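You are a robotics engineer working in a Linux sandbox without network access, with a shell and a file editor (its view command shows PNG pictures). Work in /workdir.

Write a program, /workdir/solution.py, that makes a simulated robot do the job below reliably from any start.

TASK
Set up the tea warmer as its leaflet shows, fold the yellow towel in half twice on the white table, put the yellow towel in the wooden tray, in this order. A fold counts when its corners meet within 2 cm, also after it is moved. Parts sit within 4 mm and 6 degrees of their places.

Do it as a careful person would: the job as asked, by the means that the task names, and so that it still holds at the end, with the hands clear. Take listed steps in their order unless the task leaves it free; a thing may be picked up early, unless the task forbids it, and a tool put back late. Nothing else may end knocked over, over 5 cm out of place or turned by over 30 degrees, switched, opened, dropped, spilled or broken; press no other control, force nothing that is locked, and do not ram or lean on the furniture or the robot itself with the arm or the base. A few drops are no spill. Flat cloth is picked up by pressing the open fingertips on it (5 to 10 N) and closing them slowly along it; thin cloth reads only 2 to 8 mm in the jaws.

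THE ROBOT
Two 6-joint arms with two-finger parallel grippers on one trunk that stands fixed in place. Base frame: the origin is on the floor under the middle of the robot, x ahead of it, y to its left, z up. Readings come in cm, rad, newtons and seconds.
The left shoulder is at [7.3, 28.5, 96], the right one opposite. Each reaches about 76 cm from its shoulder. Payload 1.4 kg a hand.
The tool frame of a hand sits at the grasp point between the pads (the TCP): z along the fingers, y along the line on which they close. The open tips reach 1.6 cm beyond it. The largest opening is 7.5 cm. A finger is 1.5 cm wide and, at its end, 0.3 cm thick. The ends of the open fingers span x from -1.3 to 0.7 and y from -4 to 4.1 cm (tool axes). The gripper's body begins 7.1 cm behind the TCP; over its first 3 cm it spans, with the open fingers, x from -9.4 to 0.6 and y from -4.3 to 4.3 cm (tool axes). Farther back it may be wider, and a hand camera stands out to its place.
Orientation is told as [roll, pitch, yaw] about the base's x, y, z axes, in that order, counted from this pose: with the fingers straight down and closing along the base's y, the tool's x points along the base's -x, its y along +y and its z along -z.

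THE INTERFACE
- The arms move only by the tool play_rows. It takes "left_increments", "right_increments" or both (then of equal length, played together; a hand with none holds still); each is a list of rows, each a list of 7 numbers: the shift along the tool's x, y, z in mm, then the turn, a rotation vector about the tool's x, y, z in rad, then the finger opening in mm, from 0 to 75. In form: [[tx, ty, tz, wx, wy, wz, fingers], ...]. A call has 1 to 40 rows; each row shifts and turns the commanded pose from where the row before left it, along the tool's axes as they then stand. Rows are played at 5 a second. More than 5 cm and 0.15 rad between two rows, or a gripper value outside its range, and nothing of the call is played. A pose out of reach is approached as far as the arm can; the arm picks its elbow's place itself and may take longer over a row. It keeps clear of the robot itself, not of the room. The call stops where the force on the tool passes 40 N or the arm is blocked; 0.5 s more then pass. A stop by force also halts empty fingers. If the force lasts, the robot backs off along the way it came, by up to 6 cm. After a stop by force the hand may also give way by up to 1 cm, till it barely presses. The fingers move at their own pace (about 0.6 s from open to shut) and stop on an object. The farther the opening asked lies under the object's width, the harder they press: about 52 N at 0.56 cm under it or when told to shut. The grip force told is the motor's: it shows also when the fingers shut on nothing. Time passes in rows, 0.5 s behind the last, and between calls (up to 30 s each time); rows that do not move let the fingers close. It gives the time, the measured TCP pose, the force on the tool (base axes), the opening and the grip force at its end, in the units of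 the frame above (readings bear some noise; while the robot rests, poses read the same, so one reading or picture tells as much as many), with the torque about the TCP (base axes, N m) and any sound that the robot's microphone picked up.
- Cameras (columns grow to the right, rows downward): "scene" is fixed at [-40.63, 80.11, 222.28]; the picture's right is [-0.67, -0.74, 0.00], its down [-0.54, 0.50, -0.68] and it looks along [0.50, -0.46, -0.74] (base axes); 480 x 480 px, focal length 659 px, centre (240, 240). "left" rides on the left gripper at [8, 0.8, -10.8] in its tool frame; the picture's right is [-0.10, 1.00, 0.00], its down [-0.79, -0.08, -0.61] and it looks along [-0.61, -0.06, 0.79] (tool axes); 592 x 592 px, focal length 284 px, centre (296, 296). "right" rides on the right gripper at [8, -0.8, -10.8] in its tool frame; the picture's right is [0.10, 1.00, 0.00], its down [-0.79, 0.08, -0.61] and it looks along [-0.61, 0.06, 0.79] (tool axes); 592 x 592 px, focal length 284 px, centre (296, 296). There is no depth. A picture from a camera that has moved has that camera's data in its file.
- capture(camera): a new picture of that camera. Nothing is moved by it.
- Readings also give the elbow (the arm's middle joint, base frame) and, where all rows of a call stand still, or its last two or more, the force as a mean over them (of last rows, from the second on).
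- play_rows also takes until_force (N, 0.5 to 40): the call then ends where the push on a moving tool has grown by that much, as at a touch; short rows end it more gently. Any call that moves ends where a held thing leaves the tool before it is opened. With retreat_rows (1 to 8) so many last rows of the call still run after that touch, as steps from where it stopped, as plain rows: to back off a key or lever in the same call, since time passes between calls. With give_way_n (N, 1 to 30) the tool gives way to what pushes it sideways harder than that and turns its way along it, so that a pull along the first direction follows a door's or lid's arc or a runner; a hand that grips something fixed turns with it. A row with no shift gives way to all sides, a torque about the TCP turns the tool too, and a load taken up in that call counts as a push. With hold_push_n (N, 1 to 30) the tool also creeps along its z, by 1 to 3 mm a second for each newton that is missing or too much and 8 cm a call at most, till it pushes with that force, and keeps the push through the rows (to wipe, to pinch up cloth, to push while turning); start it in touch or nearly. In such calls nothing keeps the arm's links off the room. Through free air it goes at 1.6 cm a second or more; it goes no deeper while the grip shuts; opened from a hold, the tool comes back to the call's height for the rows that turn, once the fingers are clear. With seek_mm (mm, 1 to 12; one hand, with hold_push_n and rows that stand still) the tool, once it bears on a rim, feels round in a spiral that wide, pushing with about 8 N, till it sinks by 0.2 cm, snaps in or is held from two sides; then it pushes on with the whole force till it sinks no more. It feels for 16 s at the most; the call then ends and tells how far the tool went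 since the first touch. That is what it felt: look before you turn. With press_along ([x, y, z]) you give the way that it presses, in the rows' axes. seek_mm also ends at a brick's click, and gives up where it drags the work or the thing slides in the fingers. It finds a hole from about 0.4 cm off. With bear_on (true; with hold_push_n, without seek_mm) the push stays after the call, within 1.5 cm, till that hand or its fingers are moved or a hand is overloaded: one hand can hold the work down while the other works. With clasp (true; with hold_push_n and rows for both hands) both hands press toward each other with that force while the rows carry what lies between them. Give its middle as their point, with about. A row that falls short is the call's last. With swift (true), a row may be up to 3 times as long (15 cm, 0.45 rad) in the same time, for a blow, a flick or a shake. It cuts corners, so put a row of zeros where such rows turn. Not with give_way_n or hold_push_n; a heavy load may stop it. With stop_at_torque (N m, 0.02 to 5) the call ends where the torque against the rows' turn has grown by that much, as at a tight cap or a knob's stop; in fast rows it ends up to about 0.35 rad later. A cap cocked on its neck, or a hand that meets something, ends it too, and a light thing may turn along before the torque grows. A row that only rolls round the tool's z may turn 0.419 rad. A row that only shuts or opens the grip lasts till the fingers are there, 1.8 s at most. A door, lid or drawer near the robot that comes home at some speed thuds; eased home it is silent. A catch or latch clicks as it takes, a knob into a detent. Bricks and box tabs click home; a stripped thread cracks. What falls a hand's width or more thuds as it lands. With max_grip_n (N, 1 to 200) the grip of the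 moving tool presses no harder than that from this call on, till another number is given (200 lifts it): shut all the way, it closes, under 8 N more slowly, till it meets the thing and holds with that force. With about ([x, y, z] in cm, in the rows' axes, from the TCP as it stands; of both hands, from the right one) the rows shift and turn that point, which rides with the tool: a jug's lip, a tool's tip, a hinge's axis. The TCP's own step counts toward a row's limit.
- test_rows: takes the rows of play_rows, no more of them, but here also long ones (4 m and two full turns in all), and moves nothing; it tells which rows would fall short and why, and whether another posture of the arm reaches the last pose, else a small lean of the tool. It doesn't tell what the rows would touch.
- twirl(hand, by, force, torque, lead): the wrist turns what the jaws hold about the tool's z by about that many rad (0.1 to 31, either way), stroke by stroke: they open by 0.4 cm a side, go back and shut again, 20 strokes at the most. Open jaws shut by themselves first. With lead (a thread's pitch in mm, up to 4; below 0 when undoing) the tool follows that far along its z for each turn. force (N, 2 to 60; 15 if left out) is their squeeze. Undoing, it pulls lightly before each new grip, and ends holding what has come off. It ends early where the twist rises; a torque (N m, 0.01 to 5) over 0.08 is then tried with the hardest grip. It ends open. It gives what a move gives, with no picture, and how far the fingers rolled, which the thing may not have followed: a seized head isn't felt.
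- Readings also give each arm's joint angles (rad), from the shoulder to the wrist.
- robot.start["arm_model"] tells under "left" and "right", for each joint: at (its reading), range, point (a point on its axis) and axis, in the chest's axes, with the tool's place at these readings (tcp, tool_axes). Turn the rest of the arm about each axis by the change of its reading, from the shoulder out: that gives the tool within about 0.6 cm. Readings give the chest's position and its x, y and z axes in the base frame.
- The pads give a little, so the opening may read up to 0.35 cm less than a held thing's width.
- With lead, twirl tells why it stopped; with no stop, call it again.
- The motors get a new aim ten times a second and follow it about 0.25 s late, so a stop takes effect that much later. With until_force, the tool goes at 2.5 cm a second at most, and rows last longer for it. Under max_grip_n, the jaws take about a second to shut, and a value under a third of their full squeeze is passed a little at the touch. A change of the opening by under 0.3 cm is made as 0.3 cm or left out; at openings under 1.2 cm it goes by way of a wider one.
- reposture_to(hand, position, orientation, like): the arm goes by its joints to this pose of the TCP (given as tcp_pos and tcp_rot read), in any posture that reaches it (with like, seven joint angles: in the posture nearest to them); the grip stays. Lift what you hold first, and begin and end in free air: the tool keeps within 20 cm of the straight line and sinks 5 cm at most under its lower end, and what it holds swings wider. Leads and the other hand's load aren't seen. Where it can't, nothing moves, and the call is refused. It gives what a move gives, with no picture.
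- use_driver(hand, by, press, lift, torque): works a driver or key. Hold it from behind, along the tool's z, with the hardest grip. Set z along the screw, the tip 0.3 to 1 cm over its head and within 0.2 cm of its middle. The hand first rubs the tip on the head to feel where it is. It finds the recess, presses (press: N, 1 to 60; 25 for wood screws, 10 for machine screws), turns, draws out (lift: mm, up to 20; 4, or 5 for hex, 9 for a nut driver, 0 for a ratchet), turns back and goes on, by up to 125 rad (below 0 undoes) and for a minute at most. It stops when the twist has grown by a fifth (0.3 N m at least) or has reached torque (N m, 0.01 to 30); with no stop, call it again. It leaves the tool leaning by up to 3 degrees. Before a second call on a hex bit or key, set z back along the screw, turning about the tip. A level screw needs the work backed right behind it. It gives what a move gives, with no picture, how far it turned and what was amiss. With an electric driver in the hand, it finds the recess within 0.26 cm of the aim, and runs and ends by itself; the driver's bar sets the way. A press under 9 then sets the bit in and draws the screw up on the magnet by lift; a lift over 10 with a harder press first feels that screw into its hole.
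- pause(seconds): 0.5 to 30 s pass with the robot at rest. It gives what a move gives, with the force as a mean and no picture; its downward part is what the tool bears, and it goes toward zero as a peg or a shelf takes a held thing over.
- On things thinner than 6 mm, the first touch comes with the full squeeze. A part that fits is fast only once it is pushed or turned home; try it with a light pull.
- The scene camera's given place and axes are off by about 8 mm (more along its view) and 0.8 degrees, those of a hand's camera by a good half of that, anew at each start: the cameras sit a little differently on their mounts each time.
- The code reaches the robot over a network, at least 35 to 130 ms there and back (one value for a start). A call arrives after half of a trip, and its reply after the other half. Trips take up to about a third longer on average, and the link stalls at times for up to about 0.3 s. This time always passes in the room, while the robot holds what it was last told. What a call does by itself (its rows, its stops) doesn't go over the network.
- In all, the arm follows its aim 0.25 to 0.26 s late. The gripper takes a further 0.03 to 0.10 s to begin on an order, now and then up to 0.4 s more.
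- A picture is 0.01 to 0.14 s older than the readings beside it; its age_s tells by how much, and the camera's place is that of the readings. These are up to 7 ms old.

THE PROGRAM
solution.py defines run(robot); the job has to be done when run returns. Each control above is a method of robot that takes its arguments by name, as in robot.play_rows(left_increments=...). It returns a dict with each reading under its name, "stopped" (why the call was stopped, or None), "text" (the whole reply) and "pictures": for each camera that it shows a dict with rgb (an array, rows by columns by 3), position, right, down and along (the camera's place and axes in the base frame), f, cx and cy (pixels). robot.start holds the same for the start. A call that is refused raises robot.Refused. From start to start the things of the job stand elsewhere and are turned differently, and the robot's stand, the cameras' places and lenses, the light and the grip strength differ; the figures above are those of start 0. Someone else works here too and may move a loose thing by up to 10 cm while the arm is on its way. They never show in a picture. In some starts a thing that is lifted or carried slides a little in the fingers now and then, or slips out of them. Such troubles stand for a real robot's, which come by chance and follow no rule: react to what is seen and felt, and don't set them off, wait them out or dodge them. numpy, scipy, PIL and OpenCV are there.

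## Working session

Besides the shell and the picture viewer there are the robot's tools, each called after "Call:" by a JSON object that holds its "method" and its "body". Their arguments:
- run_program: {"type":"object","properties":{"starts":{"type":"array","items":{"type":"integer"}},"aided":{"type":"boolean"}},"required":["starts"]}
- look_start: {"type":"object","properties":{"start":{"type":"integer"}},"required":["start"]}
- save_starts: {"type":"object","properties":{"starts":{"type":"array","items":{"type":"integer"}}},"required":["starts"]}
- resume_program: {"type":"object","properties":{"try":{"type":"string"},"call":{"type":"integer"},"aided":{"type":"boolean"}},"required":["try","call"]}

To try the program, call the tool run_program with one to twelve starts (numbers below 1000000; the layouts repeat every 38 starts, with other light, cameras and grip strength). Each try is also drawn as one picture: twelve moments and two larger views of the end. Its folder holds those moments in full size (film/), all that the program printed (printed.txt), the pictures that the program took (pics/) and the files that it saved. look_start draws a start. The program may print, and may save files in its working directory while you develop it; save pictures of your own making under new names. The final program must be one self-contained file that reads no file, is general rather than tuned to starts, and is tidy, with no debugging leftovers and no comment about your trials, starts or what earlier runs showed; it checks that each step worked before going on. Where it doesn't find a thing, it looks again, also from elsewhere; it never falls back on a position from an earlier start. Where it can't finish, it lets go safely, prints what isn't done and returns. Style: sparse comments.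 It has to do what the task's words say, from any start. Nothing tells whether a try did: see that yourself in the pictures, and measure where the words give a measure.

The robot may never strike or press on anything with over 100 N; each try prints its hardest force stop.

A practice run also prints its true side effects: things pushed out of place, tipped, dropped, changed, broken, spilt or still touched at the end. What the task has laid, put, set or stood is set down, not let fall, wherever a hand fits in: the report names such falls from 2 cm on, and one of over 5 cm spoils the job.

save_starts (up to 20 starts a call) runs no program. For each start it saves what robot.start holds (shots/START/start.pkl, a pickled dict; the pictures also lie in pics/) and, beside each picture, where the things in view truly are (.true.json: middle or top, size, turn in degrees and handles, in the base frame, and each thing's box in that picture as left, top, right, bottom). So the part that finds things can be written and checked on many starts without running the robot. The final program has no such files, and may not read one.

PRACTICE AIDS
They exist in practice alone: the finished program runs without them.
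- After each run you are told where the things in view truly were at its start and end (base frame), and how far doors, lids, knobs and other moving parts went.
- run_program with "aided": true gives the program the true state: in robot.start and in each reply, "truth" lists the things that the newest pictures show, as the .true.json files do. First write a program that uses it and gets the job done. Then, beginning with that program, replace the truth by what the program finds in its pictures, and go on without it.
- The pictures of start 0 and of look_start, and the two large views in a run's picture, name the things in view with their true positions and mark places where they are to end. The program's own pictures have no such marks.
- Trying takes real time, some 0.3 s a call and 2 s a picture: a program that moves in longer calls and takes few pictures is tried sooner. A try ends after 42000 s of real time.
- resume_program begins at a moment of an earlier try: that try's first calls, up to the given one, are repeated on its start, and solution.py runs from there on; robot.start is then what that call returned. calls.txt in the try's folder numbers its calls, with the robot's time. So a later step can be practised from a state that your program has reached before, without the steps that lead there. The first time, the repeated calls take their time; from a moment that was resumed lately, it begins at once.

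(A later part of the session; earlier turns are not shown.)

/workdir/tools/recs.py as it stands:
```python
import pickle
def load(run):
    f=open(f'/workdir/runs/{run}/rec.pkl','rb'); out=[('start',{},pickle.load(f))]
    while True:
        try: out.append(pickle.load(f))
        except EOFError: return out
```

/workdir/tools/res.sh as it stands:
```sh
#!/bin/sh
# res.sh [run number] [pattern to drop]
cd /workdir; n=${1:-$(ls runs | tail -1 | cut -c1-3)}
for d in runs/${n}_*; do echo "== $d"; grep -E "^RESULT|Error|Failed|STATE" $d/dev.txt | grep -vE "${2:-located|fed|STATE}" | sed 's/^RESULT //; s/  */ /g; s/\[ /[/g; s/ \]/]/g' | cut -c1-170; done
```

```bash
cd /workdir && tools/res.sh 092 "located|fed|STATE|miss|jut|touched|under|drawn" | head -330
```

```text
== runs/092_start0
slid 0 # 258 0-3 [-30. 0.7 0.1] 1-2 [-30. 0.5] flap [-0.2 35.9] max 47.4 top 0.5
held [0.17, 0.2] seen [-0.3 -0.2] true [0.5 0.3] span [25. 25.1] y [0.7 0.7]
strip [15.2 34.5] [36.5 18. 34.5 -16. 49.7 -16.9 51.8 17.9] [50.7 19.8 49.4 -14.8 49.5 -15.5 50.7 18.9]
fold1 # 327 0-3 [0. 0.9 -1.8] 1-2 [-0.1 0.7] top 3.6
 332 start tip [3.12 1.5] c0 [1.8 1.8] c3 [0.9 3.6] 3.6
 334 in tip [0.12 1.18] c0 [1.8 1.8] c3 [0.9 3.6] 3.6
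 336 shut tip [-0.24 2.9] c0 [1.8 3.6] c3 [0.4 4.4] 0.26
far corner 15 [0.21 -2.32] [-0.49 0.03]
overhang 3.6 4.62 [-1.45 -0.65] 8 0.67 back 7.2
landed [-0. -0.1 1.6] [8.2 -4.2 8.3 -4.3 8.5 -5. 8.2 -3.9]
released # 349 0-3 [0. -0.3 0.3] 1-2 [-0.2 0.7] flap [-0.2 0.6] max 1.2 top 4.3
stroked # 351 0-3 [0. -0.2 0.3] 1-2 [-0.2 0.7] flap [-0.2 0.55] max 1.1 top 4.3
folded [15.1 18.1]
fold2 # 355 0-3 [0. -0.3 0.3] 1-2 [-0.2 0.7] flap [-0.2 0.6] max 1.2 top 4.0
turning right [42.51 -5.68] [35.4 3.4 34.6 -14.7 49.3 -14.7 50.8 3.3]
slid -60 # 365 0-3 [-0.2 -0.2 0.3] 1-2 [0.5 0.6] flap [0.25 0.5] max 1.2 top 3.9
slid -46 # 374 0-3 [-0.3 0. 0.3] 1-2 [0.7 0.2] flap [0.5 0.2] max 1.1 top 3.1
turned # 375 0-3 [-0.3 0. 0.3] 1-2 [0.7 0.2] flap [0.5 0.2] max 1.1 top 3.1
taken 0.23
taken # 388 0-3 [-0.1 -0.3 0.3] 1-2 [0.7 0.2] flap [0.6 0.05] max 1.1 top 3.8
on rim # 390 0-3 [-0.2 -0.7 0.] 1-2 [0.8 -0.2] flap [0.6 -0.15] max 1.3 top 6.2
inside # 392 0-3 [0. -0.9 0.3] 1-2 [0.7 -0.2] flap [0.65 -0.05] max 1.3 top 5.5
tail [2.1 2.5 2.7 3.1] [1.2 0.6 0.7 1.]
in tray 0.68 0.0
end # 399 0-3 [0. -1. 0.2] 1-2 [0.7 -0.2] flap [0.65 0.] max 1.3 top 4.0
 raise Failed('the %s has shifted' % name)
<run_path>.Failed: the lid has shifted
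== runs/092_start10
slid 0 # 350 0-3 [-30. 0.9 0.1] 1-2 [-30. 0.6] flap [-0.1 35.95] max 47.5 top 0.5
held [0.19, 0.19] seen [0.4 -0.3] true [1.1 -0.6] span [24.6 25.1] y [0.8 0.7]
strip [15.1 33.6] [36.4 14.5 34.7 -18.7 49.7 -19.5 51.5 14.3] [50.1 16.5 49.7 -17.8 49.8 -18.4 50. 16.3]
fold1 # 405 0-3 [0.1 0.2 -1.3] 1-2 [-0.1 0.6] top 3.2
 435 start tip [3.16 1.37] c0 [1.7 3.2] c3 [0.3 4.3] 3.6
 437 in tip [0.23 1.33] c0 [1.7 3.2] c3 [0.3 4.3] 3.6
 439 shut tip [-0.19 2.89] c0 [1.9 3.5] c3 [0.5 4.4] 0.22
far corner 15 [-1.6 -0.9] [-0.75 0.04]
overhang 3.6 2.62 [1.4 1.05] 2 0.61 back 6.6
landed [-0. -0.1 1.3] [8.1 -3.2 8.8 -2.2 8.9 -2.9 8.2 -2.6]
released # 452 0-3 [-0.1 -0.6 0.3] 1-2 [-0.1 0.7] flap [-0.7 -0.35] max 1.4 top 3.6
stroked # 454 0-3 [-0.1 -0.6 0.3] 1-2 [-0.1 0.7] flap [-0.7 -0.35] max 1.4 top 3.6
folded [14.3 17.7]
fold2 # 458 0-3 [-0.1 -0.6 0.3] 1-2 [-0.1 0.7] flap [-0.7 -0.35] max 1.4 top 3.6
turning right [43.17 -10.03] [36.1 -1.4 35.9 -19.1 50.3 -18.7 50.4 -1.]
slid -60 # 468 0-3 [-0.6 -0.3 0.3] 1-2 [0.5 0.5] flap [-0.75 0.3] max 1.5 top 3.4
slid -51 # 479 0-3 [-0.6 0.2 0.4] 1-2 [0.7 0.] flap [-0.25 0.8] max 1.5 top 3.0
turned # 480 0-3 [-0.6 0.2 0.4] 1-2 [0.7 0.] flap [-0.25 0.8] max 1.5 top 3.0
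taken 0.26
taken # 494 0-3 [-0.6 0. 0.3] 1-2 [0.7 0.] flap [-0.25 0.7] max 1.3 top 2.7
on rim # 496 0-3 [-0.5 -0.4 0.2] 1-2 [0.7 -0.3] flap [-0.3 0.75] max 1.8 top 6.2
inside # 498 0-3 [-0.4 -0.7 0.3] 1-2 [0.7 -0.2] flap [-0.25 0.85] max 1.4 top 5.8
tail [2.2 1.9 2.1 3.1] [1.3 0.6 0.7 1.]
in tray 0.68 0.0
end # 505 0-3 [-0.1 -0.9 0.3] 1-2 [0.6 -0.2] flap [-0.15 0.65] max 1.3 top 2.7
== runs/092_start11
slid 0 # 337 0-3 [-30.1 0. 0.1] 1-2 [-30. -0.5] flap [-1.35 36.05] max 47.6 top 0.3
held [0.2, 0.2] seen [0.1 -0.3] true [0.8 -0.5] span [24.8 25.1] y [-0.1 -0.3]
strip [15.3 33.4] [31.8 29.2 30.8 -4. 46.1 -4.5 47.1 29.1] [45.7 31. 45.8 -3.2 45.8 -3.9 45.8 30.5]
fold1 # 389 0-3 [-0.1 0.5 -2.2] 1-2 [0. 0.7] top 3.3
 405 start tip [3.06 1.32] c0 [2.1 1.3] c3 [1.3 3.5] 3.6
 407 in tip [0.21 1.3] c0 [1.9 1.5] c3 [0.8 4.] 3.6
 409 shut tip [-0.01 3.03] c0 [1.9 3.4] c3 [-0. 4.7] 0.24
far corner 15 [0.08 -0.71] [-0.23 0.1]
overhang 3.6 4.44 [1.2 -0.7] 3 0.46 back 6.4
landed [0.2 -0.3 1.8] [7.6 -4.3 8.1 -3.7 8.2 -4.4 7.6 -3.9]
released # 422 0-3 [0. -0.4 0.4] 1-2 [-0.1 0.7] flap [-0.55 -0.05] max 1.1 top 4.5
stroked # 424 0-3 [0. -0.4 0.4] 1-2 [-0.1 0.7] flap [-0.55 -0.05] max 1.1 top 4.5
folded [14.6 17.7]
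fold2 # 428 0-3 [0. -0.4 0.4] 1-2 [-0.1 0.7] flap [-0.55 -0.05] max 1.1 top 3.7
turning left [38.83 5.04] [32.2 13.7 30.9 -3.9 45.4 -3.6 46.8 14.]
slid -60 # 437 0-3 [-0.5 -0.2 0.4] 1-2 [0.6 0.4] flap [-0.35 0.4] max 1.2 top 3.6
slid -37 # 447 0-3 [-0.4 0. 0.4] 1-2 [0.7 0.] flap [-0.05 0.6] max 1.2 top 3.5
turned # 447 0-3 [-0.4 0. 0.4] 1-2 [0.7 0.] flap [-0.05 0.6] max 1.2 top 3.5
taken 0.27
taken # 459 0-3 [-0.6 0.1 0.4] 1-2 [0.7 0.] flap [-0.05 0.85] max 1.4 top 3.6
on rim # 461 0-3 [-1.2 0.6 1.3] 1-2 [0.8 -0.2] flap [-0.4 1.] max 3.1 top 7.1
inside # 463 0-3 [-1.1 1. 0.4] 1-2 [0.7 -0.1] flap [-0.3 1.45] max 2.5 top 6.1
tail [4.5 2.8 2.9 3.8] [1.4 0.6 0.7 1.]
in tray 0.67 0.0
end # 470 0-3 [-0.9 0.7 0.4] 1-2 [0.7 -0.1] flap [-0.3 1.3] max 2.2 top 3.5
== runs/092_start12
slid 0 # 306 0-3 [-30. 0.2 0.1] 1-2 [-30. -0.4] flap [-1.1 36.] max 47.5 top 0.4
held [0.17, 0.17] seen [0.2 -0.5] true [0.6 -0.4] span [24.7 25.1] y [-0.2 -0.3]
strip [15.3 33.8] [31.5 23.2 30.9 -10.5 46.2 -10.8 46.8 23.2] [45.7 25.1 45.6 -9. 45.8 -9.7 45.8 24.5]
fold1 # 358 0-3 [-0.1 0.6 -2.2] 1-2 [-0.2 0.7] top 3.5
 363 start tip [3.14 1.5] c0 [1.7 1.3] c3 [1.1 3.5] 3.59
 365 in tip [0.06 1.36] c0 [1.6 1.5] c3 [0.8 4.] 3.59
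 367 shut tip [-0.09 2.98] c0 [1.8 3.3] c3 [0.4 4.6] 0.29
far corner 15 [0.66 -1.56] [-0.3 0.25]
overhang 3.6 4.75 [-0.8 -0.9] 4 0.52 back 6.9
landed [-0. -0.1 1.6] [7.8 -4.4 8.4 -4.3 8.5 -4.9 8.1 -4.1]
released # 380 0-3 [-0.3 -0.3 0.3] 1-2 [-0.1 0.6] flap [-0.5 0.35] max 1.1 top 4.3
stroked # 382 0-3 [-0.3 -0.3 0.3] 1-2 [-0.1 0.6] flap [-0.5 0.35] max 1.1 top 4.3
folded [14.9 18.]
fold2 # 386 0-3 [-0.3 -0.3 0.3] 1-2 [-0.1 0.6] flap [-0.5 0.35] max 1.1 top 3.6
turning left [38.4 -0.19] [31.4 8.7 30.4 -9.2 44.9 -9.1 46.8 8.9]
slid -60 # 395 0-3 [-0.4 0.1 0.3] 1-2 [0.5 0.4] flap [-0.05 0.65] max 1.1 top 3.6
slid -36 # 406 0-3 [-0.2 0.2 0.3] 1-2 [0.7 0.] flap [0.35 0.5] max 1.1 top 3.7
turned # 406 0-3 [-0.2 0.2 0.3] 1-2 [0.7 0.] flap [0.35 0.5] max 1.1 top 3.7
taken 0.3
taken # 418 0-3 [-0.3 0.1 0.3] 1-2 [0.7 0.] flap [0.3 0.55] max 1.0 top 4.1
on rim # 420 0-3 [-0.4 -0.2 0.2] 1-2 [0.7 -0.1] flap [0.25 0.65] max 2.0 top 6.8
inside # 422 0-3 [-0.2 -0.5 0.4] 1-2 [0.7 -0.2] flap [0.25 1.05] max 1.5 top 5.3
tail [3.2 2.4 2.5 3.7] [1.3 0.6 0.7 1.]
in tray 0.69 0.0
end # 429 0-3 [-0.2 -0.5 0.3] 1-2 [0.7 -0.1] flap [0.25 1.] max 1.4 top 3.1
 raise Failed('the %s has shifted' % name)
<run_path>.Failed: the lid has shifted
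== runs/092_start13
slid 0 # 237 0-3 [-30. 0.1 0.1] 1-2 [-30. -0.3] flap [-1.2 36.] max 47.6 top 0.3
held [0.18, 0.21] seen [0.1 0.] true [1.3 -0.3] span [24.9 24.9] y [-0.2 -0.4]
strip [15.1 33.7] [36.7 28.2 34.6 -5.1 49.7 -6. 51.8 28.1] [50.7 29.8 49.7 -4.5 49.4 -5.1 50.5 29.3]
fold1 # 291 0-3 [0.2 0.5 -2.4] 1-2 [0.3 0.6] top 3.7
 297 start tip [3.18 1.47] c0 [0.9 1.3] c3 [0.4 3.7] 3.6
 299 in tip [0.01 1.18] c0 [0.9 1.8] c3 [-0. 4.] 3.6
 301 shut tip [-0.32 3.03] c0 [0.9 3.6] c3 [-0.5 4.5] 0.28
far corner 15 [0.3 -1.4] [-0.43 0.43]
overhang 3.6 4.15 [-1.1 -0.3] 3 0.66 back 6.8
landed [0.3 -0.2 1.8] [7.8 -4.1 8.4 -4.1 8.1 -4.7 7.7 -3.7]
released # 314 0-3 [0.1 -0.4 0.2] 1-2 [0.3 0.6] flap [-0.5 0.5] max 1.1 top 4.4
stroked # 316 0-3 [0.1 -0.4 0.2] 1-2 [0.3 0.6] flap [-0.5 0.5] max 1.1 top 4.4
folded [15.1 18.2]
fold2 # 320 0-3 [0.1 -0.5 0.2] 1-2 [0.3 0.6] flap [-0.5 0.45] max 1.1 top 4.2
turning left [42.49 4.81] [35.4 14. 34.4 -4.2 49. -4.3 51.1 13.7]
slid -60 # 330 0-3 [-0.3 -0.3 0.2] 1-2 [0.7 0.1] flap [0.1 0.7] max 1.1 top 4.0
slid -33 # 339 0-3 [-0.5 -0.1 0.3] 1-2 [0.6 -0.3] flap [0.45 0.5] max 1.1 top 4.0
turned # 339 0-3 [-0.5 -0.1 0.3] 1-2 [0.6 -0.3] flap [0.45 0.5] max 1.1 top 4.0
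taken 0.27
taken # 352 0-3 [-0.5 -0.1 0.3] 1-2 [0.7 -0.3] flap [0.5 0.6] max 1.2 top 4.6
on rim # 354 0-3 [-0.5 -0.4 0.1] 1-2 [1. -0.8] flap [0.35 0.5] max 2.1 top 6.9
inside # 356 0-3 [-0.3 -0.6 0.4] 1-2 [1. -0.8] flap [0.25 1.] max 1.7 top 6.5
tail [2. 1.2 2. 2.8] [1.3 0.6 0.7 1.]
in tray 0.69 0.0
end # 363 0-3 [-0.1 -0.8 0.3] 1-2 [1. -0.8] flap [0.35 0.8] max 1.7 top 4.5
 raise Failed('the %s has shifted' % name)
<run_path>.Failed: the lid has shifted
== runs/092_start21
slid 0 # 232 0-3 [-30. 0.7 0.1] 1-2 [-30.1 0.1] flap [-0.45 36.] max 47.5 top 0.5
held [0.0, 0.18] seen [inf -0.7] true [-2.2 -0.3] span [29. 25.1] y [0.8 0.7]
 flattened [29.6 29.] 0.8
! towel moved
held [0.18, 0.18] seen [0.3 -0.3] true [0.3 -0.3] span [24.8 25.1] y [1.4 1.3]
strip [15.2 33.9] [31.4 13.1 31.1 -20.8 46.3 -21. 46.6 12.9] [45.4 14.9 45.7 -19.4 45.8 -19.8 45.4 14.7]
fold1 # 374 0-3 [0. 0.2 -2.] 1-2 [-0.1 0.4] top 3.2
 411 start tip [3.19 1.44] c0 [2.3 1.2] c3 [2.1 3.2] 3.59
 413 in tip [0.18 1.4] c0 [1.8 1.4] c3 [0.9 4.7] 3.59
 415 shut tip [-0.15 2.85] c0 [2.1 3.3] c3 [0.6 5.1] 0.3
far corner 15 [0.53 -1.88] [-0.25 0.22]
overhang 3.6 4.26 [1.65 -0.45] 4 0.7 back 7.3
landed [-0.1 -0.2 1.6] [8. -4.2 8.5 -3.8 8.6 -4.2 8.6 -4.1]
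released # 428 0-3 [-0.6 -0.1 0.4] 1-2 [-0.1 0.4] flap [-0.25 -0.15] max 1.0 top 3.4
stroked # 430 0-3 [-0.6 -0.1 0.4] 1-2 [-0.1 0.4] flap [-0.25 -0.15] max 1.0 top 3.4
folded [14.9 17.7]
fold2 # 434 0-3 [-0.6 -0.1 0.4] 1-2 [-0.1 0.4] flap [-0.25 -0.15] max 1.0 top 3.4
turning right [38.36 -10.4] [30.9 -1.6 30.9 -19.4 45.3 -19. 46.2 -1.5]
slid -60 # 444 0-3 [-0.4 0.4 0.4] 1-2 [0.3 0.4] flap [-0.35 0.1] max 1.1 top 3.0
slid -40 # 453 0-3 [-0.1 0.6 0.4] 1-2 [0.4 0.2] flap [-0.15 0.3] max 1.0 top 3.0
turned # 454 0-3 [-0.1 0.6 0.4] 1-2 [0.4 0.2] flap [-0.15 0.3] max 1.0 top 3.0
taken 0.3
taken # 467 0-3 [-0.1 0.5 0.3] 1-2 [0.5 0.1] flap [-0.2 0.3] max 1.1 top 3.3
on rim # 469 0-3 [-0.1 0.8 1.1] 1-2 [0.6 -0.3] flap [-0.25 0.75] max 2.4 top 6.7
inside # 471 0-3 [-0.2 1.1 0.2] 1-2 [0.6 -0.3] flap [-0.3 1.] max 2.0 top 5.9
tail [3.5 2. 2.3 2.6] [1.4 0.6 0.8 1.1]
in tray 0.68 0.0
end # 478 0-3 [-0.1 0.9 0.3] 1-2 [0.6 -0.3] flap [-0.25 0.9] max 1.8 top 3.0
 raise Failed('the %s has shifted' % name)
<run_path>.Failed: the teapot has shifted
== runs/092_start25
<run_path>.Failed: cannot find the ginger
== runs/092_start26
slid 0 # 425 0-3 [-30. 0.4 0.1] 1-2 [-29.9 0.1] flap [-0.65 35.95] max 47.4 top 0.4
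held [0.17, 0.2] seen [1.5 -0.2] true [1.1 -0.2] span [25. 25.5] y [0.5 0.3]
 flattened [25.5 26.2] 0.7
held [0.2, 0.2] seen [4.6 3.4] true [6.4 5.1] span [24.1 25.] y [0.7 0.5]
 flattened [17.8 18.5] 1.7
held [0.17, 0.0] seen [inf 1.] true [4.4 0.1] span [16.8 17.1] y [2.2 2.2]
 flattened [19. 17.3] 0.9
held [0.17, 0.0] seen [inf inf] true [5. 3.9] span [17.1 15.5] y [3.3 3.8]
 flattened [18.1 15.3] 0.7
held [0.0, 0.0] seen [0.9 inf] true [1.6 3.4] span [17.5 14.1] y [3.2 3.4]
 flattened [18.2 13.8] 0.7
 raise Failed('cannot gather the towel')
<run_path>.Failed: cannot gather the towel
== runs/092_start32
slid 0 # 263 0-3 [-30. 0.4 0.1] 1-2 [-30. 0.] flap [-0.8 36.1] max 47.6 top 0.3
held [0.19, 0.19] seen [0.2 -0.1] true [0.8 0.1] span [25.2 24.9] y [0.3 0.]
strip [15.1 33.8] [42.1 17.9 41.4 -15.4 56.5 -15.7 57.2 18.4] [55.9 20.1 56.3 -14.2 56.2 -14.8 56.1 19.3]
fold1 # 321 0-3 [-0.2 0.8 -2.5] 1-2 [0.1 0.6] top 4.4
 338 start tip [3.23 1.3] c0 [1.5 1.4] c3 [0.5 3.7] 3.59
 340 in tip [0.09 1.02] c0 [1.5 1.4] c3 [0.5 3.7] 3.59
 342 shut tip [-0.55 2.93] c0 [1.9 3.2] c3 [0.2 4.] 0.24
far corner 15 [0.37 -1.75] [-0.69 0.37]
overhang 3.6 4.43 [-1.35 -0.65] 8 0.69 back 6.7
landed [0.1 -0.3 1.6] [8.5 -4.3 9. -4. 8.8 -4.6 8.9 -3.8]
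released # 355 0-3 [-0.4 -0.5 0.5] 1-2 [0.2 0.6] flap [-0.2 0.25] max 1.2 top 4.3
stroked # 357 0-3 [-0.4 -0.5 0.5] 1-2 [0.2 0.6] flap [-0.2 0.25] max 1.2 top 4.3
folded [15.5 17.9]
fold2 # 361 0-3 [-0.4 -0.5 0.5] 1-2 [0.2 0.6] flap [-0.2 0.25] max 1.2 top 4.1
turning right [49.04 -4.91] [41.7 3.9 40.9 -13.9 55.9 -13.8 57.6 4.1]
slid -60 # 373 0-3 [-0.8 -0.1 0.5] 1-2 [0.5 0.4] flap [-0.45 0.35] max 1.6 top 3.0
slid -60 # 385 0-3 [-0.7 0.3 0.5] 1-2 [0.7 0.1] flap [-0.4 0.9] max 1.8 top 3.2
slid -29 # 396 0-3 [-0.4 0.4 0.4] 1-2 [0.6 -0.3] flap [0. 0.85] max 1.6 top 3.0
turned # 397 0-3 [-0.4 0.4 0.4] 1-2 [0.6 -0.3] flap [0. 0.85] max 1.6 top 3.0
taken 0.19
taken # 410 0-3 [-0.4 0.4 0.4] 1-2 [0.6 -0.3] flap [0. 0.85] max 1.6 top 3.0
on rim # 412 0-3 [-0.4 0. 0.4] 1-2 [0.7 -0.2] flap [0.05 0.3] max 1.4 top 6.9
inside # 414 0-3 [-0.1 -0.2 0.3] 1-2 [0.7 -0.3] flap [0.3 0.25] max 0.9 top 6.1
tail [2.9 2.6 2.8 3.1] [1.4 0.6 0.8 1.]
in tray 0.66 0.0
end # 421 0-3 [-0.1 -0.2 0.4] 1-2 [0.6 -0.2] flap [0.25 0.3] max 0.9 top 3.5
== runs/092_start36
<run_path>.Failed: cannot find the lid
== runs/092_start4
slid 0 # 239 0-3 [-30. 0.3 0.1] 1-2 [-30. -0.2] flap [-1.1 36.05] max 47.6 top 0.3
held [0.18, 0.18] seen [0. -0.3] true [1.2 -0.7] span [24.5 24.9] y [-0.2 -0.2]
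strip [15.2 34.7] [38.4 34.7 37. 0.2 52.1 -0.4 53.6 34.5] [52.6 36.3 51. 1.9 52. 1.5 52.5 36.1]
fold1 # 293 0-3 [0.1 0.2 -1.8] 1-2 [-1. 0.4] top 3.0
 320 start tip [3.22 1.41] c0 [1.6 2.4] c3 [0.3 3.8] 3.6
 322 in tip [0.32 0.84] c0 [1.6 2.4] c3 [0.3 3.8] 3.6
 324 shut tip [0.01 2.72] c0 [1.3 3.7] c3 [0. 4.1] 0.23
far corner 15 [-0.36 -1.92] [-0.56 0.57]
overhang 3.6 4.45 [1.4 -0.75] 2 0.68 back 6.4
landed [0.1 -0.1 1.6] [8. -4.4 7.6 -4.6 8.4 -5.1 8. -4.3]
released # 337 0-3 [0. -0.1 0.4] 1-2 [-0.8 0.5] flap [0. 0.5] max 1.0 top 3.8
stroked # 339 0-3 [0. -0.1 0.4] 1-2 [-0.8 0.5] flap [0. 0.5] max 1.0 top 3.8
folded [14.8 17.8]
fold2 # 343 0-3 [0. -0.1 0.4] 1-2 [-0.8 0.5] flap [0. 0.5] max 1.0 top 3.7
turning left [44.85 10.44] [37.5 19.1 37.4 1.3 51.7 1.7 52.7 19.5]
slid -60 # 352 0-3 [0. -0.1 0.3] 1-2 [0.1 1.] flap [0.35 0.25] max 1.0 top 3.6
slid -37 # 362 0-3 [-0.1 -0.1 0.3] 1-2 [0.6 0.8] flap [0.45 0.05] max 1.0 top 3.5
turned # 362 0-3 [-0.1 -0.1 0.3] 1-2 [0.6 0.8] flap [0.45 0.05] max 1.0 top 3.5
taken 0.32
taken # 375 0-3 [-0.1 -0.2 0.3] 1-2 [0.6 0.8] flap [0.45 0.1] max 1.0 top 4.2
on rim # 377 0-3 [-0.1 -0.5 -0.1] 1-2 [0.9 0.] flap [0.3 0.25] max 1.4 top 8.4
inside # 379 0-3 [0.1 -0.7 0.3] 1-2 [0.7 0.1] flap [0.3 0.5] max 1.1 top 7.3
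tail [1.6 1.6 1.5 2.4] [1.3 0.6 0.7 1.]
in tray 0.67 0.0
end # 386 0-3 [0.2 -0.8 0.3] 1-2 [0.8 0.1] flap [0.3 0.45] max 1.1 top 4.4
 raise Failed('the %s has shifted' % name)
<run_path>.Failed: the lid has shifted
== runs/092_start6
<run_path>.Failed: cannot find the lid
```

```bash
cd /workdir && cat tools/pm.py | head -60; ls runs/092_start13/film; ls runs/092_start13/pics | tail -22
```

```text
"""pm.py cols w crop(x0,y0,x1,y1|full) run:call,call ... -> view/m.png (pictures by call number)"""
import sys,glob,cv2,numpy as np,pickle
sys.path.insert(0,'/workdir/tools')
from recs import load
cols,w=int(sys.argv[1]),int(sys.argv[2]); crop=None if sys.argv[3]=='full' else list(map(int,sys.argv[3].split(',')))
ims=[]; cv2.imwrite('/workdir/view/m.png',np.zeros((8,8,3),np.uint8))
for a in sys.argv[4:]:
    run,sel=a.split(':'); run=glob.glob(f'/workdir/runs/{run}*')[0] if '_' not in run else '/workdir/runs/'+run
    L=[l.split() for l in open(run+'/dev.txt') if l.startswith('  #') and ' capture ' in l]
    files=sorted(glob.glob(run+'/pics/*.png'))[-len(L):]; by={int(l[0][1:]):f for l,f in zip(L,files)}; ks=sorted(by)
    for s in sel.split(','):
        if s[0]=='p': fs=[(s,glob.glob(f'{run}/plan_{int(s[1:]):03d}.jpg')[0])]
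        elif '-' in s[1:]: lo,hi=s.rstrip('lrs').split('-'); fs=[(k,by[k]) for k in ks if int(lo)<=k<=int(hi) and (s[-1].isdigit() or by[k].split('_')[-1][0]==s[-1])]
        else: k=ks[int(s)] if s[0]=='-' else min(ks,key=lambda k:abs(k-int(s)+.1)); fs=[(k,by[k])]
        for k,f in fs:
            im=cv2.imread(f); h=w if not crop else w*(crop[3]-crop[1])//(crop[2]-crop[0])
            if crop and s[0]!='p' and 'scene' not in f: im=im[crop[1]:crop[3],crop[0]:crop[2]]
            if 'scene' in f: im=im[100:480,0:380]
            sc=min(w/im.shape[1],h/im.shape[0]); im=cv2.resize(im,None,fx=sc,fy=sc,interpolation=cv2.INTER_AREA if sc<1 else cv2.INTER_CUBIC)
            o=np.zeros((h,w,3),np.uint8); o[:im.shape[0],:im.shape[1]]=im[:h,:w]
            cv2.putText(o,f'{run.split("/")[-1].replace("_start","/")} #{k}{f.split("_")[-1][0] if s[0]!="p" else ""}',(3,13),0,.45,(0,0,255),1,16); ims.append(o)
ims+=[ims[0]*0]*(-len(ims)%cols)
cv2.imwrite('/workdir/view/m.png',np.vstack([np.hstack(ims[i:i+cols]) for i in range(0,len(ims),cols)]))
00_0s.png
01_25s.png
02_49s.png
03_74s.png
04_97s.png
05_122s.png
06_167s.png
07_211s.png
08_262s.png
09_327s.png
10_410s.png
11_499s.png
380_left.json
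380_left.png
382_left.json
382_left.png
389_left.json
389_left.png
396_left.json
396_left.png
398_left.json
398_left.png
400_left.json
400_left.png
404_left.json
404_left.png
406_left.json
406_left.png
407_right.json
407_right.png
409_right.json
409_right.png
410_right.json
410_right.png
```

```bash
cd /workdir && python tools/pm.py 4 380 50,0,550,400 092_start13:320,363 092_start4:343,386 092_start0:355,399 092_start32:361,421 092_start10:458,505 092_start11:428,470
```

```text
(no output)
```

View /workdir/view/m.png

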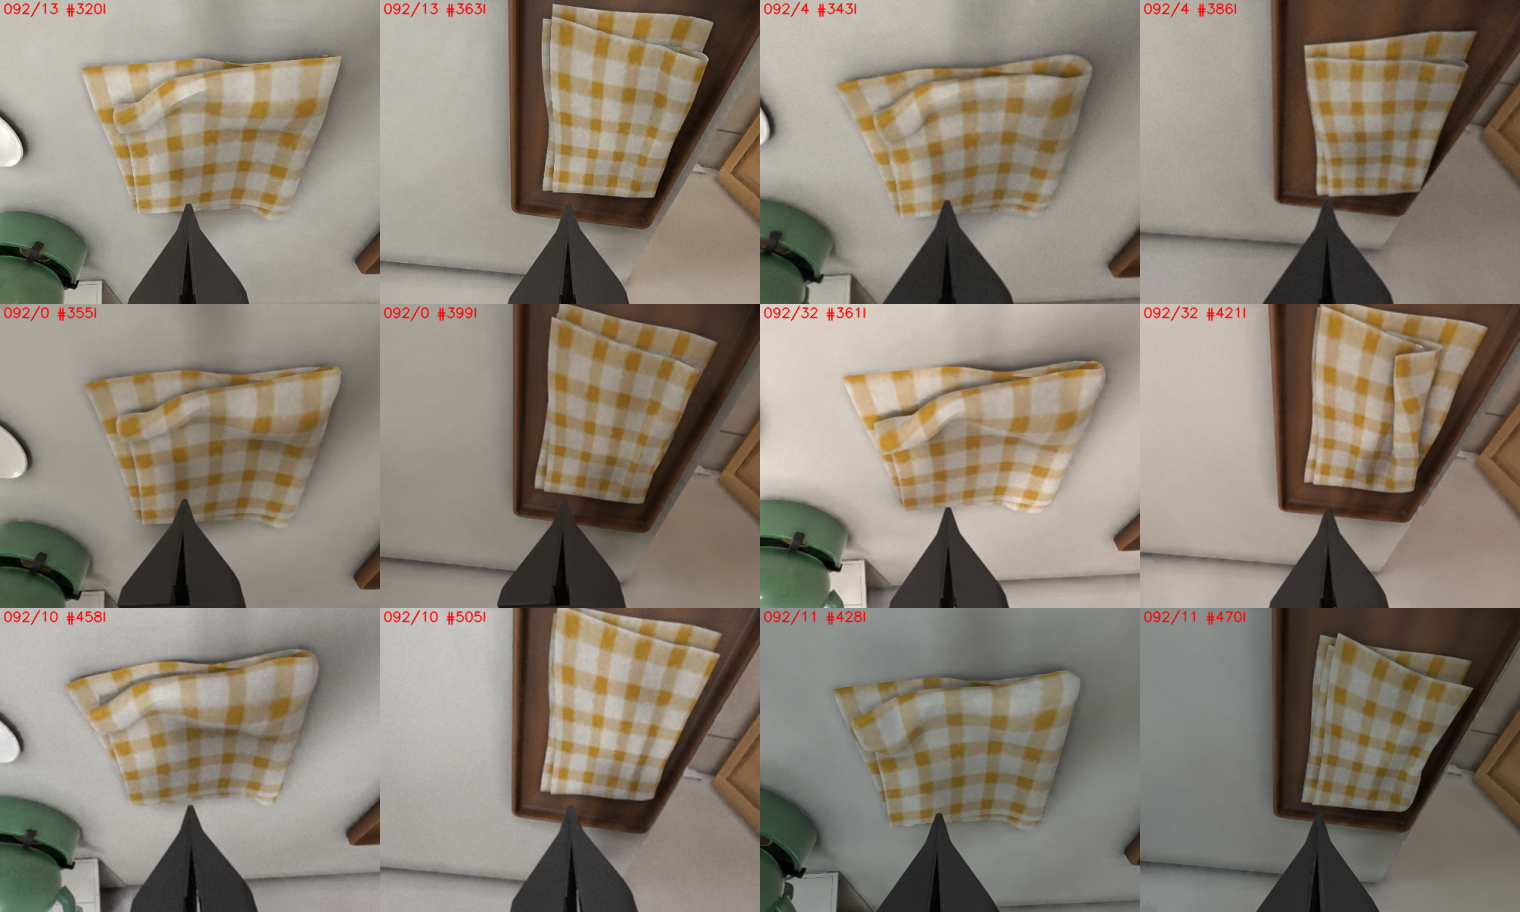

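```bash
cd /workdir && grep -nE "RESULT|press|capture" runs/092_start26/dev.txt | awk -F: '$1>0' | sed -n '/slid 0/,/seen \[4.6/p' | grep -E "RESULT|press " | cut -c1-150 | head -40; ls runs/092_start26 | grep plan | tr '\n' ' '
```

```text
803:RESULT slid 0 # 425 0-3 [-30.    0.4   0.1] 1-2 [-29.9   0.1] flap [-0.65 35.95] max 47.4 top 0.4
808:RESULT located [44.6 -6.2] -1.5 0.95
816:   press left 432 [44.6  9.5 74.2] slope [0.1] 8.1
819:RESULT miss left [-0.05 -0.07] [0. 0.]
822:RESULT fed left 0.0 [0.54 0.5 ]
828:RESULT located [44.6 -6.4] 0.0 0.95
839:   press right 445 [ 44.9 -23.5  74. ] slope [-0.2 -0.3  0.1] 9.9
842:RESULT miss right [0.04 0.06] [0. 0.]
845:RESULT fed right 0.0 [0.5  0.56]
849:RESULT fed left 0.0 [1.18 1.3 ]
851:RESULT fed right 0.0 [1.26 1.18]
875:RESULT held [0.17, 0.2] seen [ 1.5 -0.2] true [ 1.1 -0.2] span [25.  25.5] y [0.5 0.3]
894:   press left 478 [38.7 -6.5 74.2] slope [0.] 3.7
899:RESULT   flattened [25.5 26.2] 0.7
917:RESULT located [44.5 -6.5] 0.0 0.94
926:   press left 495 [44.   9.3 74.4] slope [0.4 0.1] 9.1
929:RESULT miss left [-0.11 -0.11] [0. 0.]
932:RESULT fed left -0.0 [0.5  0.28]
937:RESULT located [44. -7.] 0.0 0.95
945:   press right 505 [ 44. -24.  74.] slope [0.] 7.0
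948:RESULT miss right [-0.03 -0.04] [0. 0.]
951:RESULT fed right 0.0 [0.3  0.51]
955:RESULT fed left -0.0 [1.25 1.07]
957:RESULT fed right 0.0 [1.11 1.31]
980:RESULT held [0.2, 0.2] seen [4.6 3.4] true [6.4 5.1] span [24.1 25. ] y [0.7 0.5]
plan_407.jpg plan_409.jpg plan_411.jpg plan_413.jpg plan_415.jpg plan_425.jpg plan_427.jpg plan_429.jpg plan_433.jpg plan_435.jpg plan_437.jpg plan_439.jpg plan_446.jpg plan_448.jpg plan_450.jpg plan_451.jpg plan_464.jpg plan_465.jpg plan_483.jpg plan_485.jpg plan_487.jpg plan_489.jpg plan_491.jpg plan_496.jpg plan_498.jpg plan_500.jpg plan_502.jpg plan_506.jpg plan_508.jpg plan_510.jpg plan_511.jpg plan_523.jpg plan_524.jpg plan_540.jpg plan_542.jpg plan_544.jpg plan_546.jpg plan_548.jpg plan_553.jpg plan_555.jpg plan_557.jpg plan_559.jpg plan_563.jpg plan_565.jpg plan_567.jpg plan_568.jpg plan_580.jpg plan_581.jpg plan_597.jpg plan_599.jpg plan_601.jpg plan_603.jpg plan_605.jpg plan_611.jpg plan_613.jpg plan_615.jpg plan_617.jpg plan_623.jpg plan_625.jpg plan_627.jpg plan_628.jpg plan_640.jpg plan_641.jpg plan_657.jpg plan_659.jpg plan_661.jpg plan_663.jpg plan_665.jpg plan_669.jpg plan_671.jpg plan_673.jpg plan_675.jpg plan_679.jpg plan_681.jpg plan_683.jpg plan_684.jpg plan_696.jpg plan_697.jpg 
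```

```bash
cd /workdir && for s in 0 12 21 26 36 11 4 10 13 32 6 25; do echo "== $s"; sed -n '/== step teapot/,/== step ginger/p' runs/092_start$s/dev.txt | grep -E "plan teapot|down|PLACED|TRUTH" | sed 's/  */ /g; s/\[ /[/g; s/{.*//; s/drop 0.0//; s/TRUTH.*teapo/T/; s/the force on.*/F/' | cut -c1-60 | tr '\n' ';'; echo; done
```

```text
== 0
 plan teapot 12.81 [-2.13 44.65 30. ] ; down [0.08 -0.07 0.2 0.14 0.51]  None; PLACED teapot [0.1 -0.16 0.06 0.47 0.45];T:0.1,-0.1,-0.0 y0;
== 12
 plan teapot 12.03 [-0.77 45.52 30. ] ; down [0.26 -0.2 0.1 -0.34 0.35]  None; down [0.18 0.04 0.12 0.21 0.33]  None; PLACED teapot [0.37 0.09 -0.01 0.95 0.17]; plan teapot 12.16 [46.32 45.44 30. ] ; down [0.15 0.09 0.14 0.57 0.09]  None; PLACED teapot [0.34 0.13 -0.04 1.76 0.11]; plan teapot 12.24 [46.64 45.03 30. ] ; down [0.18 0.13 0.07 0.21 0.36]  None; down [0.01 0.05 0.05 -0.08 0.09]  None; PLACED teapot [0.17 0.06 -0.03 1.35 0.14];T:0.1,0.0,-0.0 y1;
== 21
 plan teapot 16.78 [-2.73 45.4 30. ] ; down [-0.01 0.03 0.16 0.51 0.21]  None; PLACED teapot [0.12 -0.04 -0.02 0.75 0.27];T:0.0,0.0,-0.0 y1;
== 26
 plan teapot 17.1 [-0.2 -0.7 30. ] ; down [0.07 -0.05 0.1 -0.23 0.36]  None; PLACED teapot [0.29 -0.14 0.05 -0.85 0.14]; plan teapot 17.29 [-1.6 -0.75 30. ] ; down [0.25 0.12 0.12 -0.16 0.52]  None; down [0.25 -0.19 0.14 -0.02 0.34]  None; down [0.16 -0.02 0.24 -0.01 0.68]  None; down [0.53 -0.03 0.23 -0.01 1.06]  None; PLACED teapot [0.58 -0.2 0.04 0.57 0.16]; plan teapot 17.28 [-0.39 -0.75 30. ] ; down [0.23 0.16 0.12 0.07 0.61]  None; down [0.28 0.02 0.14 -0.29 0.66]  None; down [0.3 0.08 0.2 0.13 0.82]  None; down [0.51 -0.02 0.21 -0.25 0.86]  None; PLACED teapot [0.46 -0.05 0.03 -0.27 0.27]; plan teapot 17.28 [-1.16 -0.67 30. ] ; down [0.37 -0.03 0.09 0.27 0.67]  None; down [0.19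 -0.08 0.18 -0.31 0.48]  None; PLACED teapot [0.24 -0.18 0.03 -0.27 0.06]; plan teapot 17.29 [-1.26 -0.87 30. ] ; down [0.1 -0. 0.14 0.19 0.24]  None; PLACED teapot [0.11 -0.08 0.01 -0. 0.07];T:0.2,-0.1,-0.0 y0;
== 36
 plan teapot 11.48 [-97.98 44.94 30. ] ; down [-0.01 -0.01 0.07 0. 0.24]  None; PLACED teapot [0.15 -0.05 0.02 0.85 0.3 ];T:0.1,0.0,-0.0 y1;
== 11
 plan teapot 11.51 [5.04 45.1 30. ] ; down [0.24 -0.08 0.08 -0.03 0.56]  None; down [0.22 0.01 0.16 -0.03 0.55]  None; down [0.1 -0.05 0.07 -0.23 0.43]  None; PLACED teapot [0.35 0.12 0.01 0.6 0.09]; plan teapot 12.09 [45.41 44.89 30. ] ; down [0.26 -0.25 0.03 -0.31 0.55]  None; down [0.04 -0.02 0.06 -0.12 0.18]  None; PLACED teapot [0.19 -0.02 0. 0.91 0.19];T:0.1,0.0,-0.0 y1;
== 4
 plan teapot 12.37 [0.16 45.14 30. ] ; down [-0.13 -0.07 0.13 -0.02 0.29]  None; PLACED teapot [0.06 -0.15 0.01 1.17 0.15];T:0.0,-0.2,-0.0 y1;
== 10
 plan teapot 11.94 [0.46 45.58 30. ] ; down [0.13 -0.09 0.06 0.32 0.2 ]  None; PLACED teapot [0.27 -0.16 -0.01 1.11 0.63]; plan teapot 11.92 [46.36 45.33 30. ] ; down [0.17 -0.2 0.08 -0.08 0.44]  None; down [0.2 -0.06 0.08 0.23 0.27]  None; PLACED teapot [0.34 -0.04 -0.01 1.01 0.18]; plan teapot 12.1 [46.21 45.46 30. ] ; down [0.07 0.01 0.04 -0.14 0.41]  None; PLACED teapot [0.17 -0.04 -0.03 1.14 0.27];T:0.1,-0.1,-0.0 y1;
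== 13
 plan teapot 12.32 [2.19 45.63 30. ] ; down [0.19 0.12 0.12 0.12 0.32]  None; down [0.11 0.14 0.13 0.07 0.26]  None; PLACED teapot [0.12 0.02 -0. 0.66 0.08];T:0.1,0.0,-0.0 y0;
== 32
 plan teapot 12.23 [-0.2 44.98 30. ] ; down [0.05 0.04 0.18 -0.06 0.37]  None; PLACED teapot [0.13 -0.03 -0. 0.48 0.18];T:0.1,0.0,-0.0 y1;
== 6
 plan teapot 11.55 [0.01 44.59 30. ] ; down [0.17 0.16 0.12 0.05 0.52]  None; down [0.06 -0. 0.11 -0.03 0.43]  None; PLACED teapot [0.29 -0.03 0. 1.23 0.37]; plan teapot 11.73 [45.72 44.55 30. ] ; down [0.11 -0.03 0.08 0.22 0.17]  None; PLACED teapot [0.22 -0.04 -0. 0.88 0.56];T:0.2,0.0,-0.0 y0;
== 25
 plan teapot 16.99 [-0.21 44.82 30. ] ; down [0.09 0.06 0.17 -0.47 0.2 ]  None; PLACED teapot [0.26 0. -0.02 -0.25 0.25];T:0.2,0.0,-0.0 y0;
```

```bash
cd /workdir && python tools/pm.py 3 480 0,0,592,400 092_start26:464,p464,465,483,p483,523
```

```text
(no output)
```

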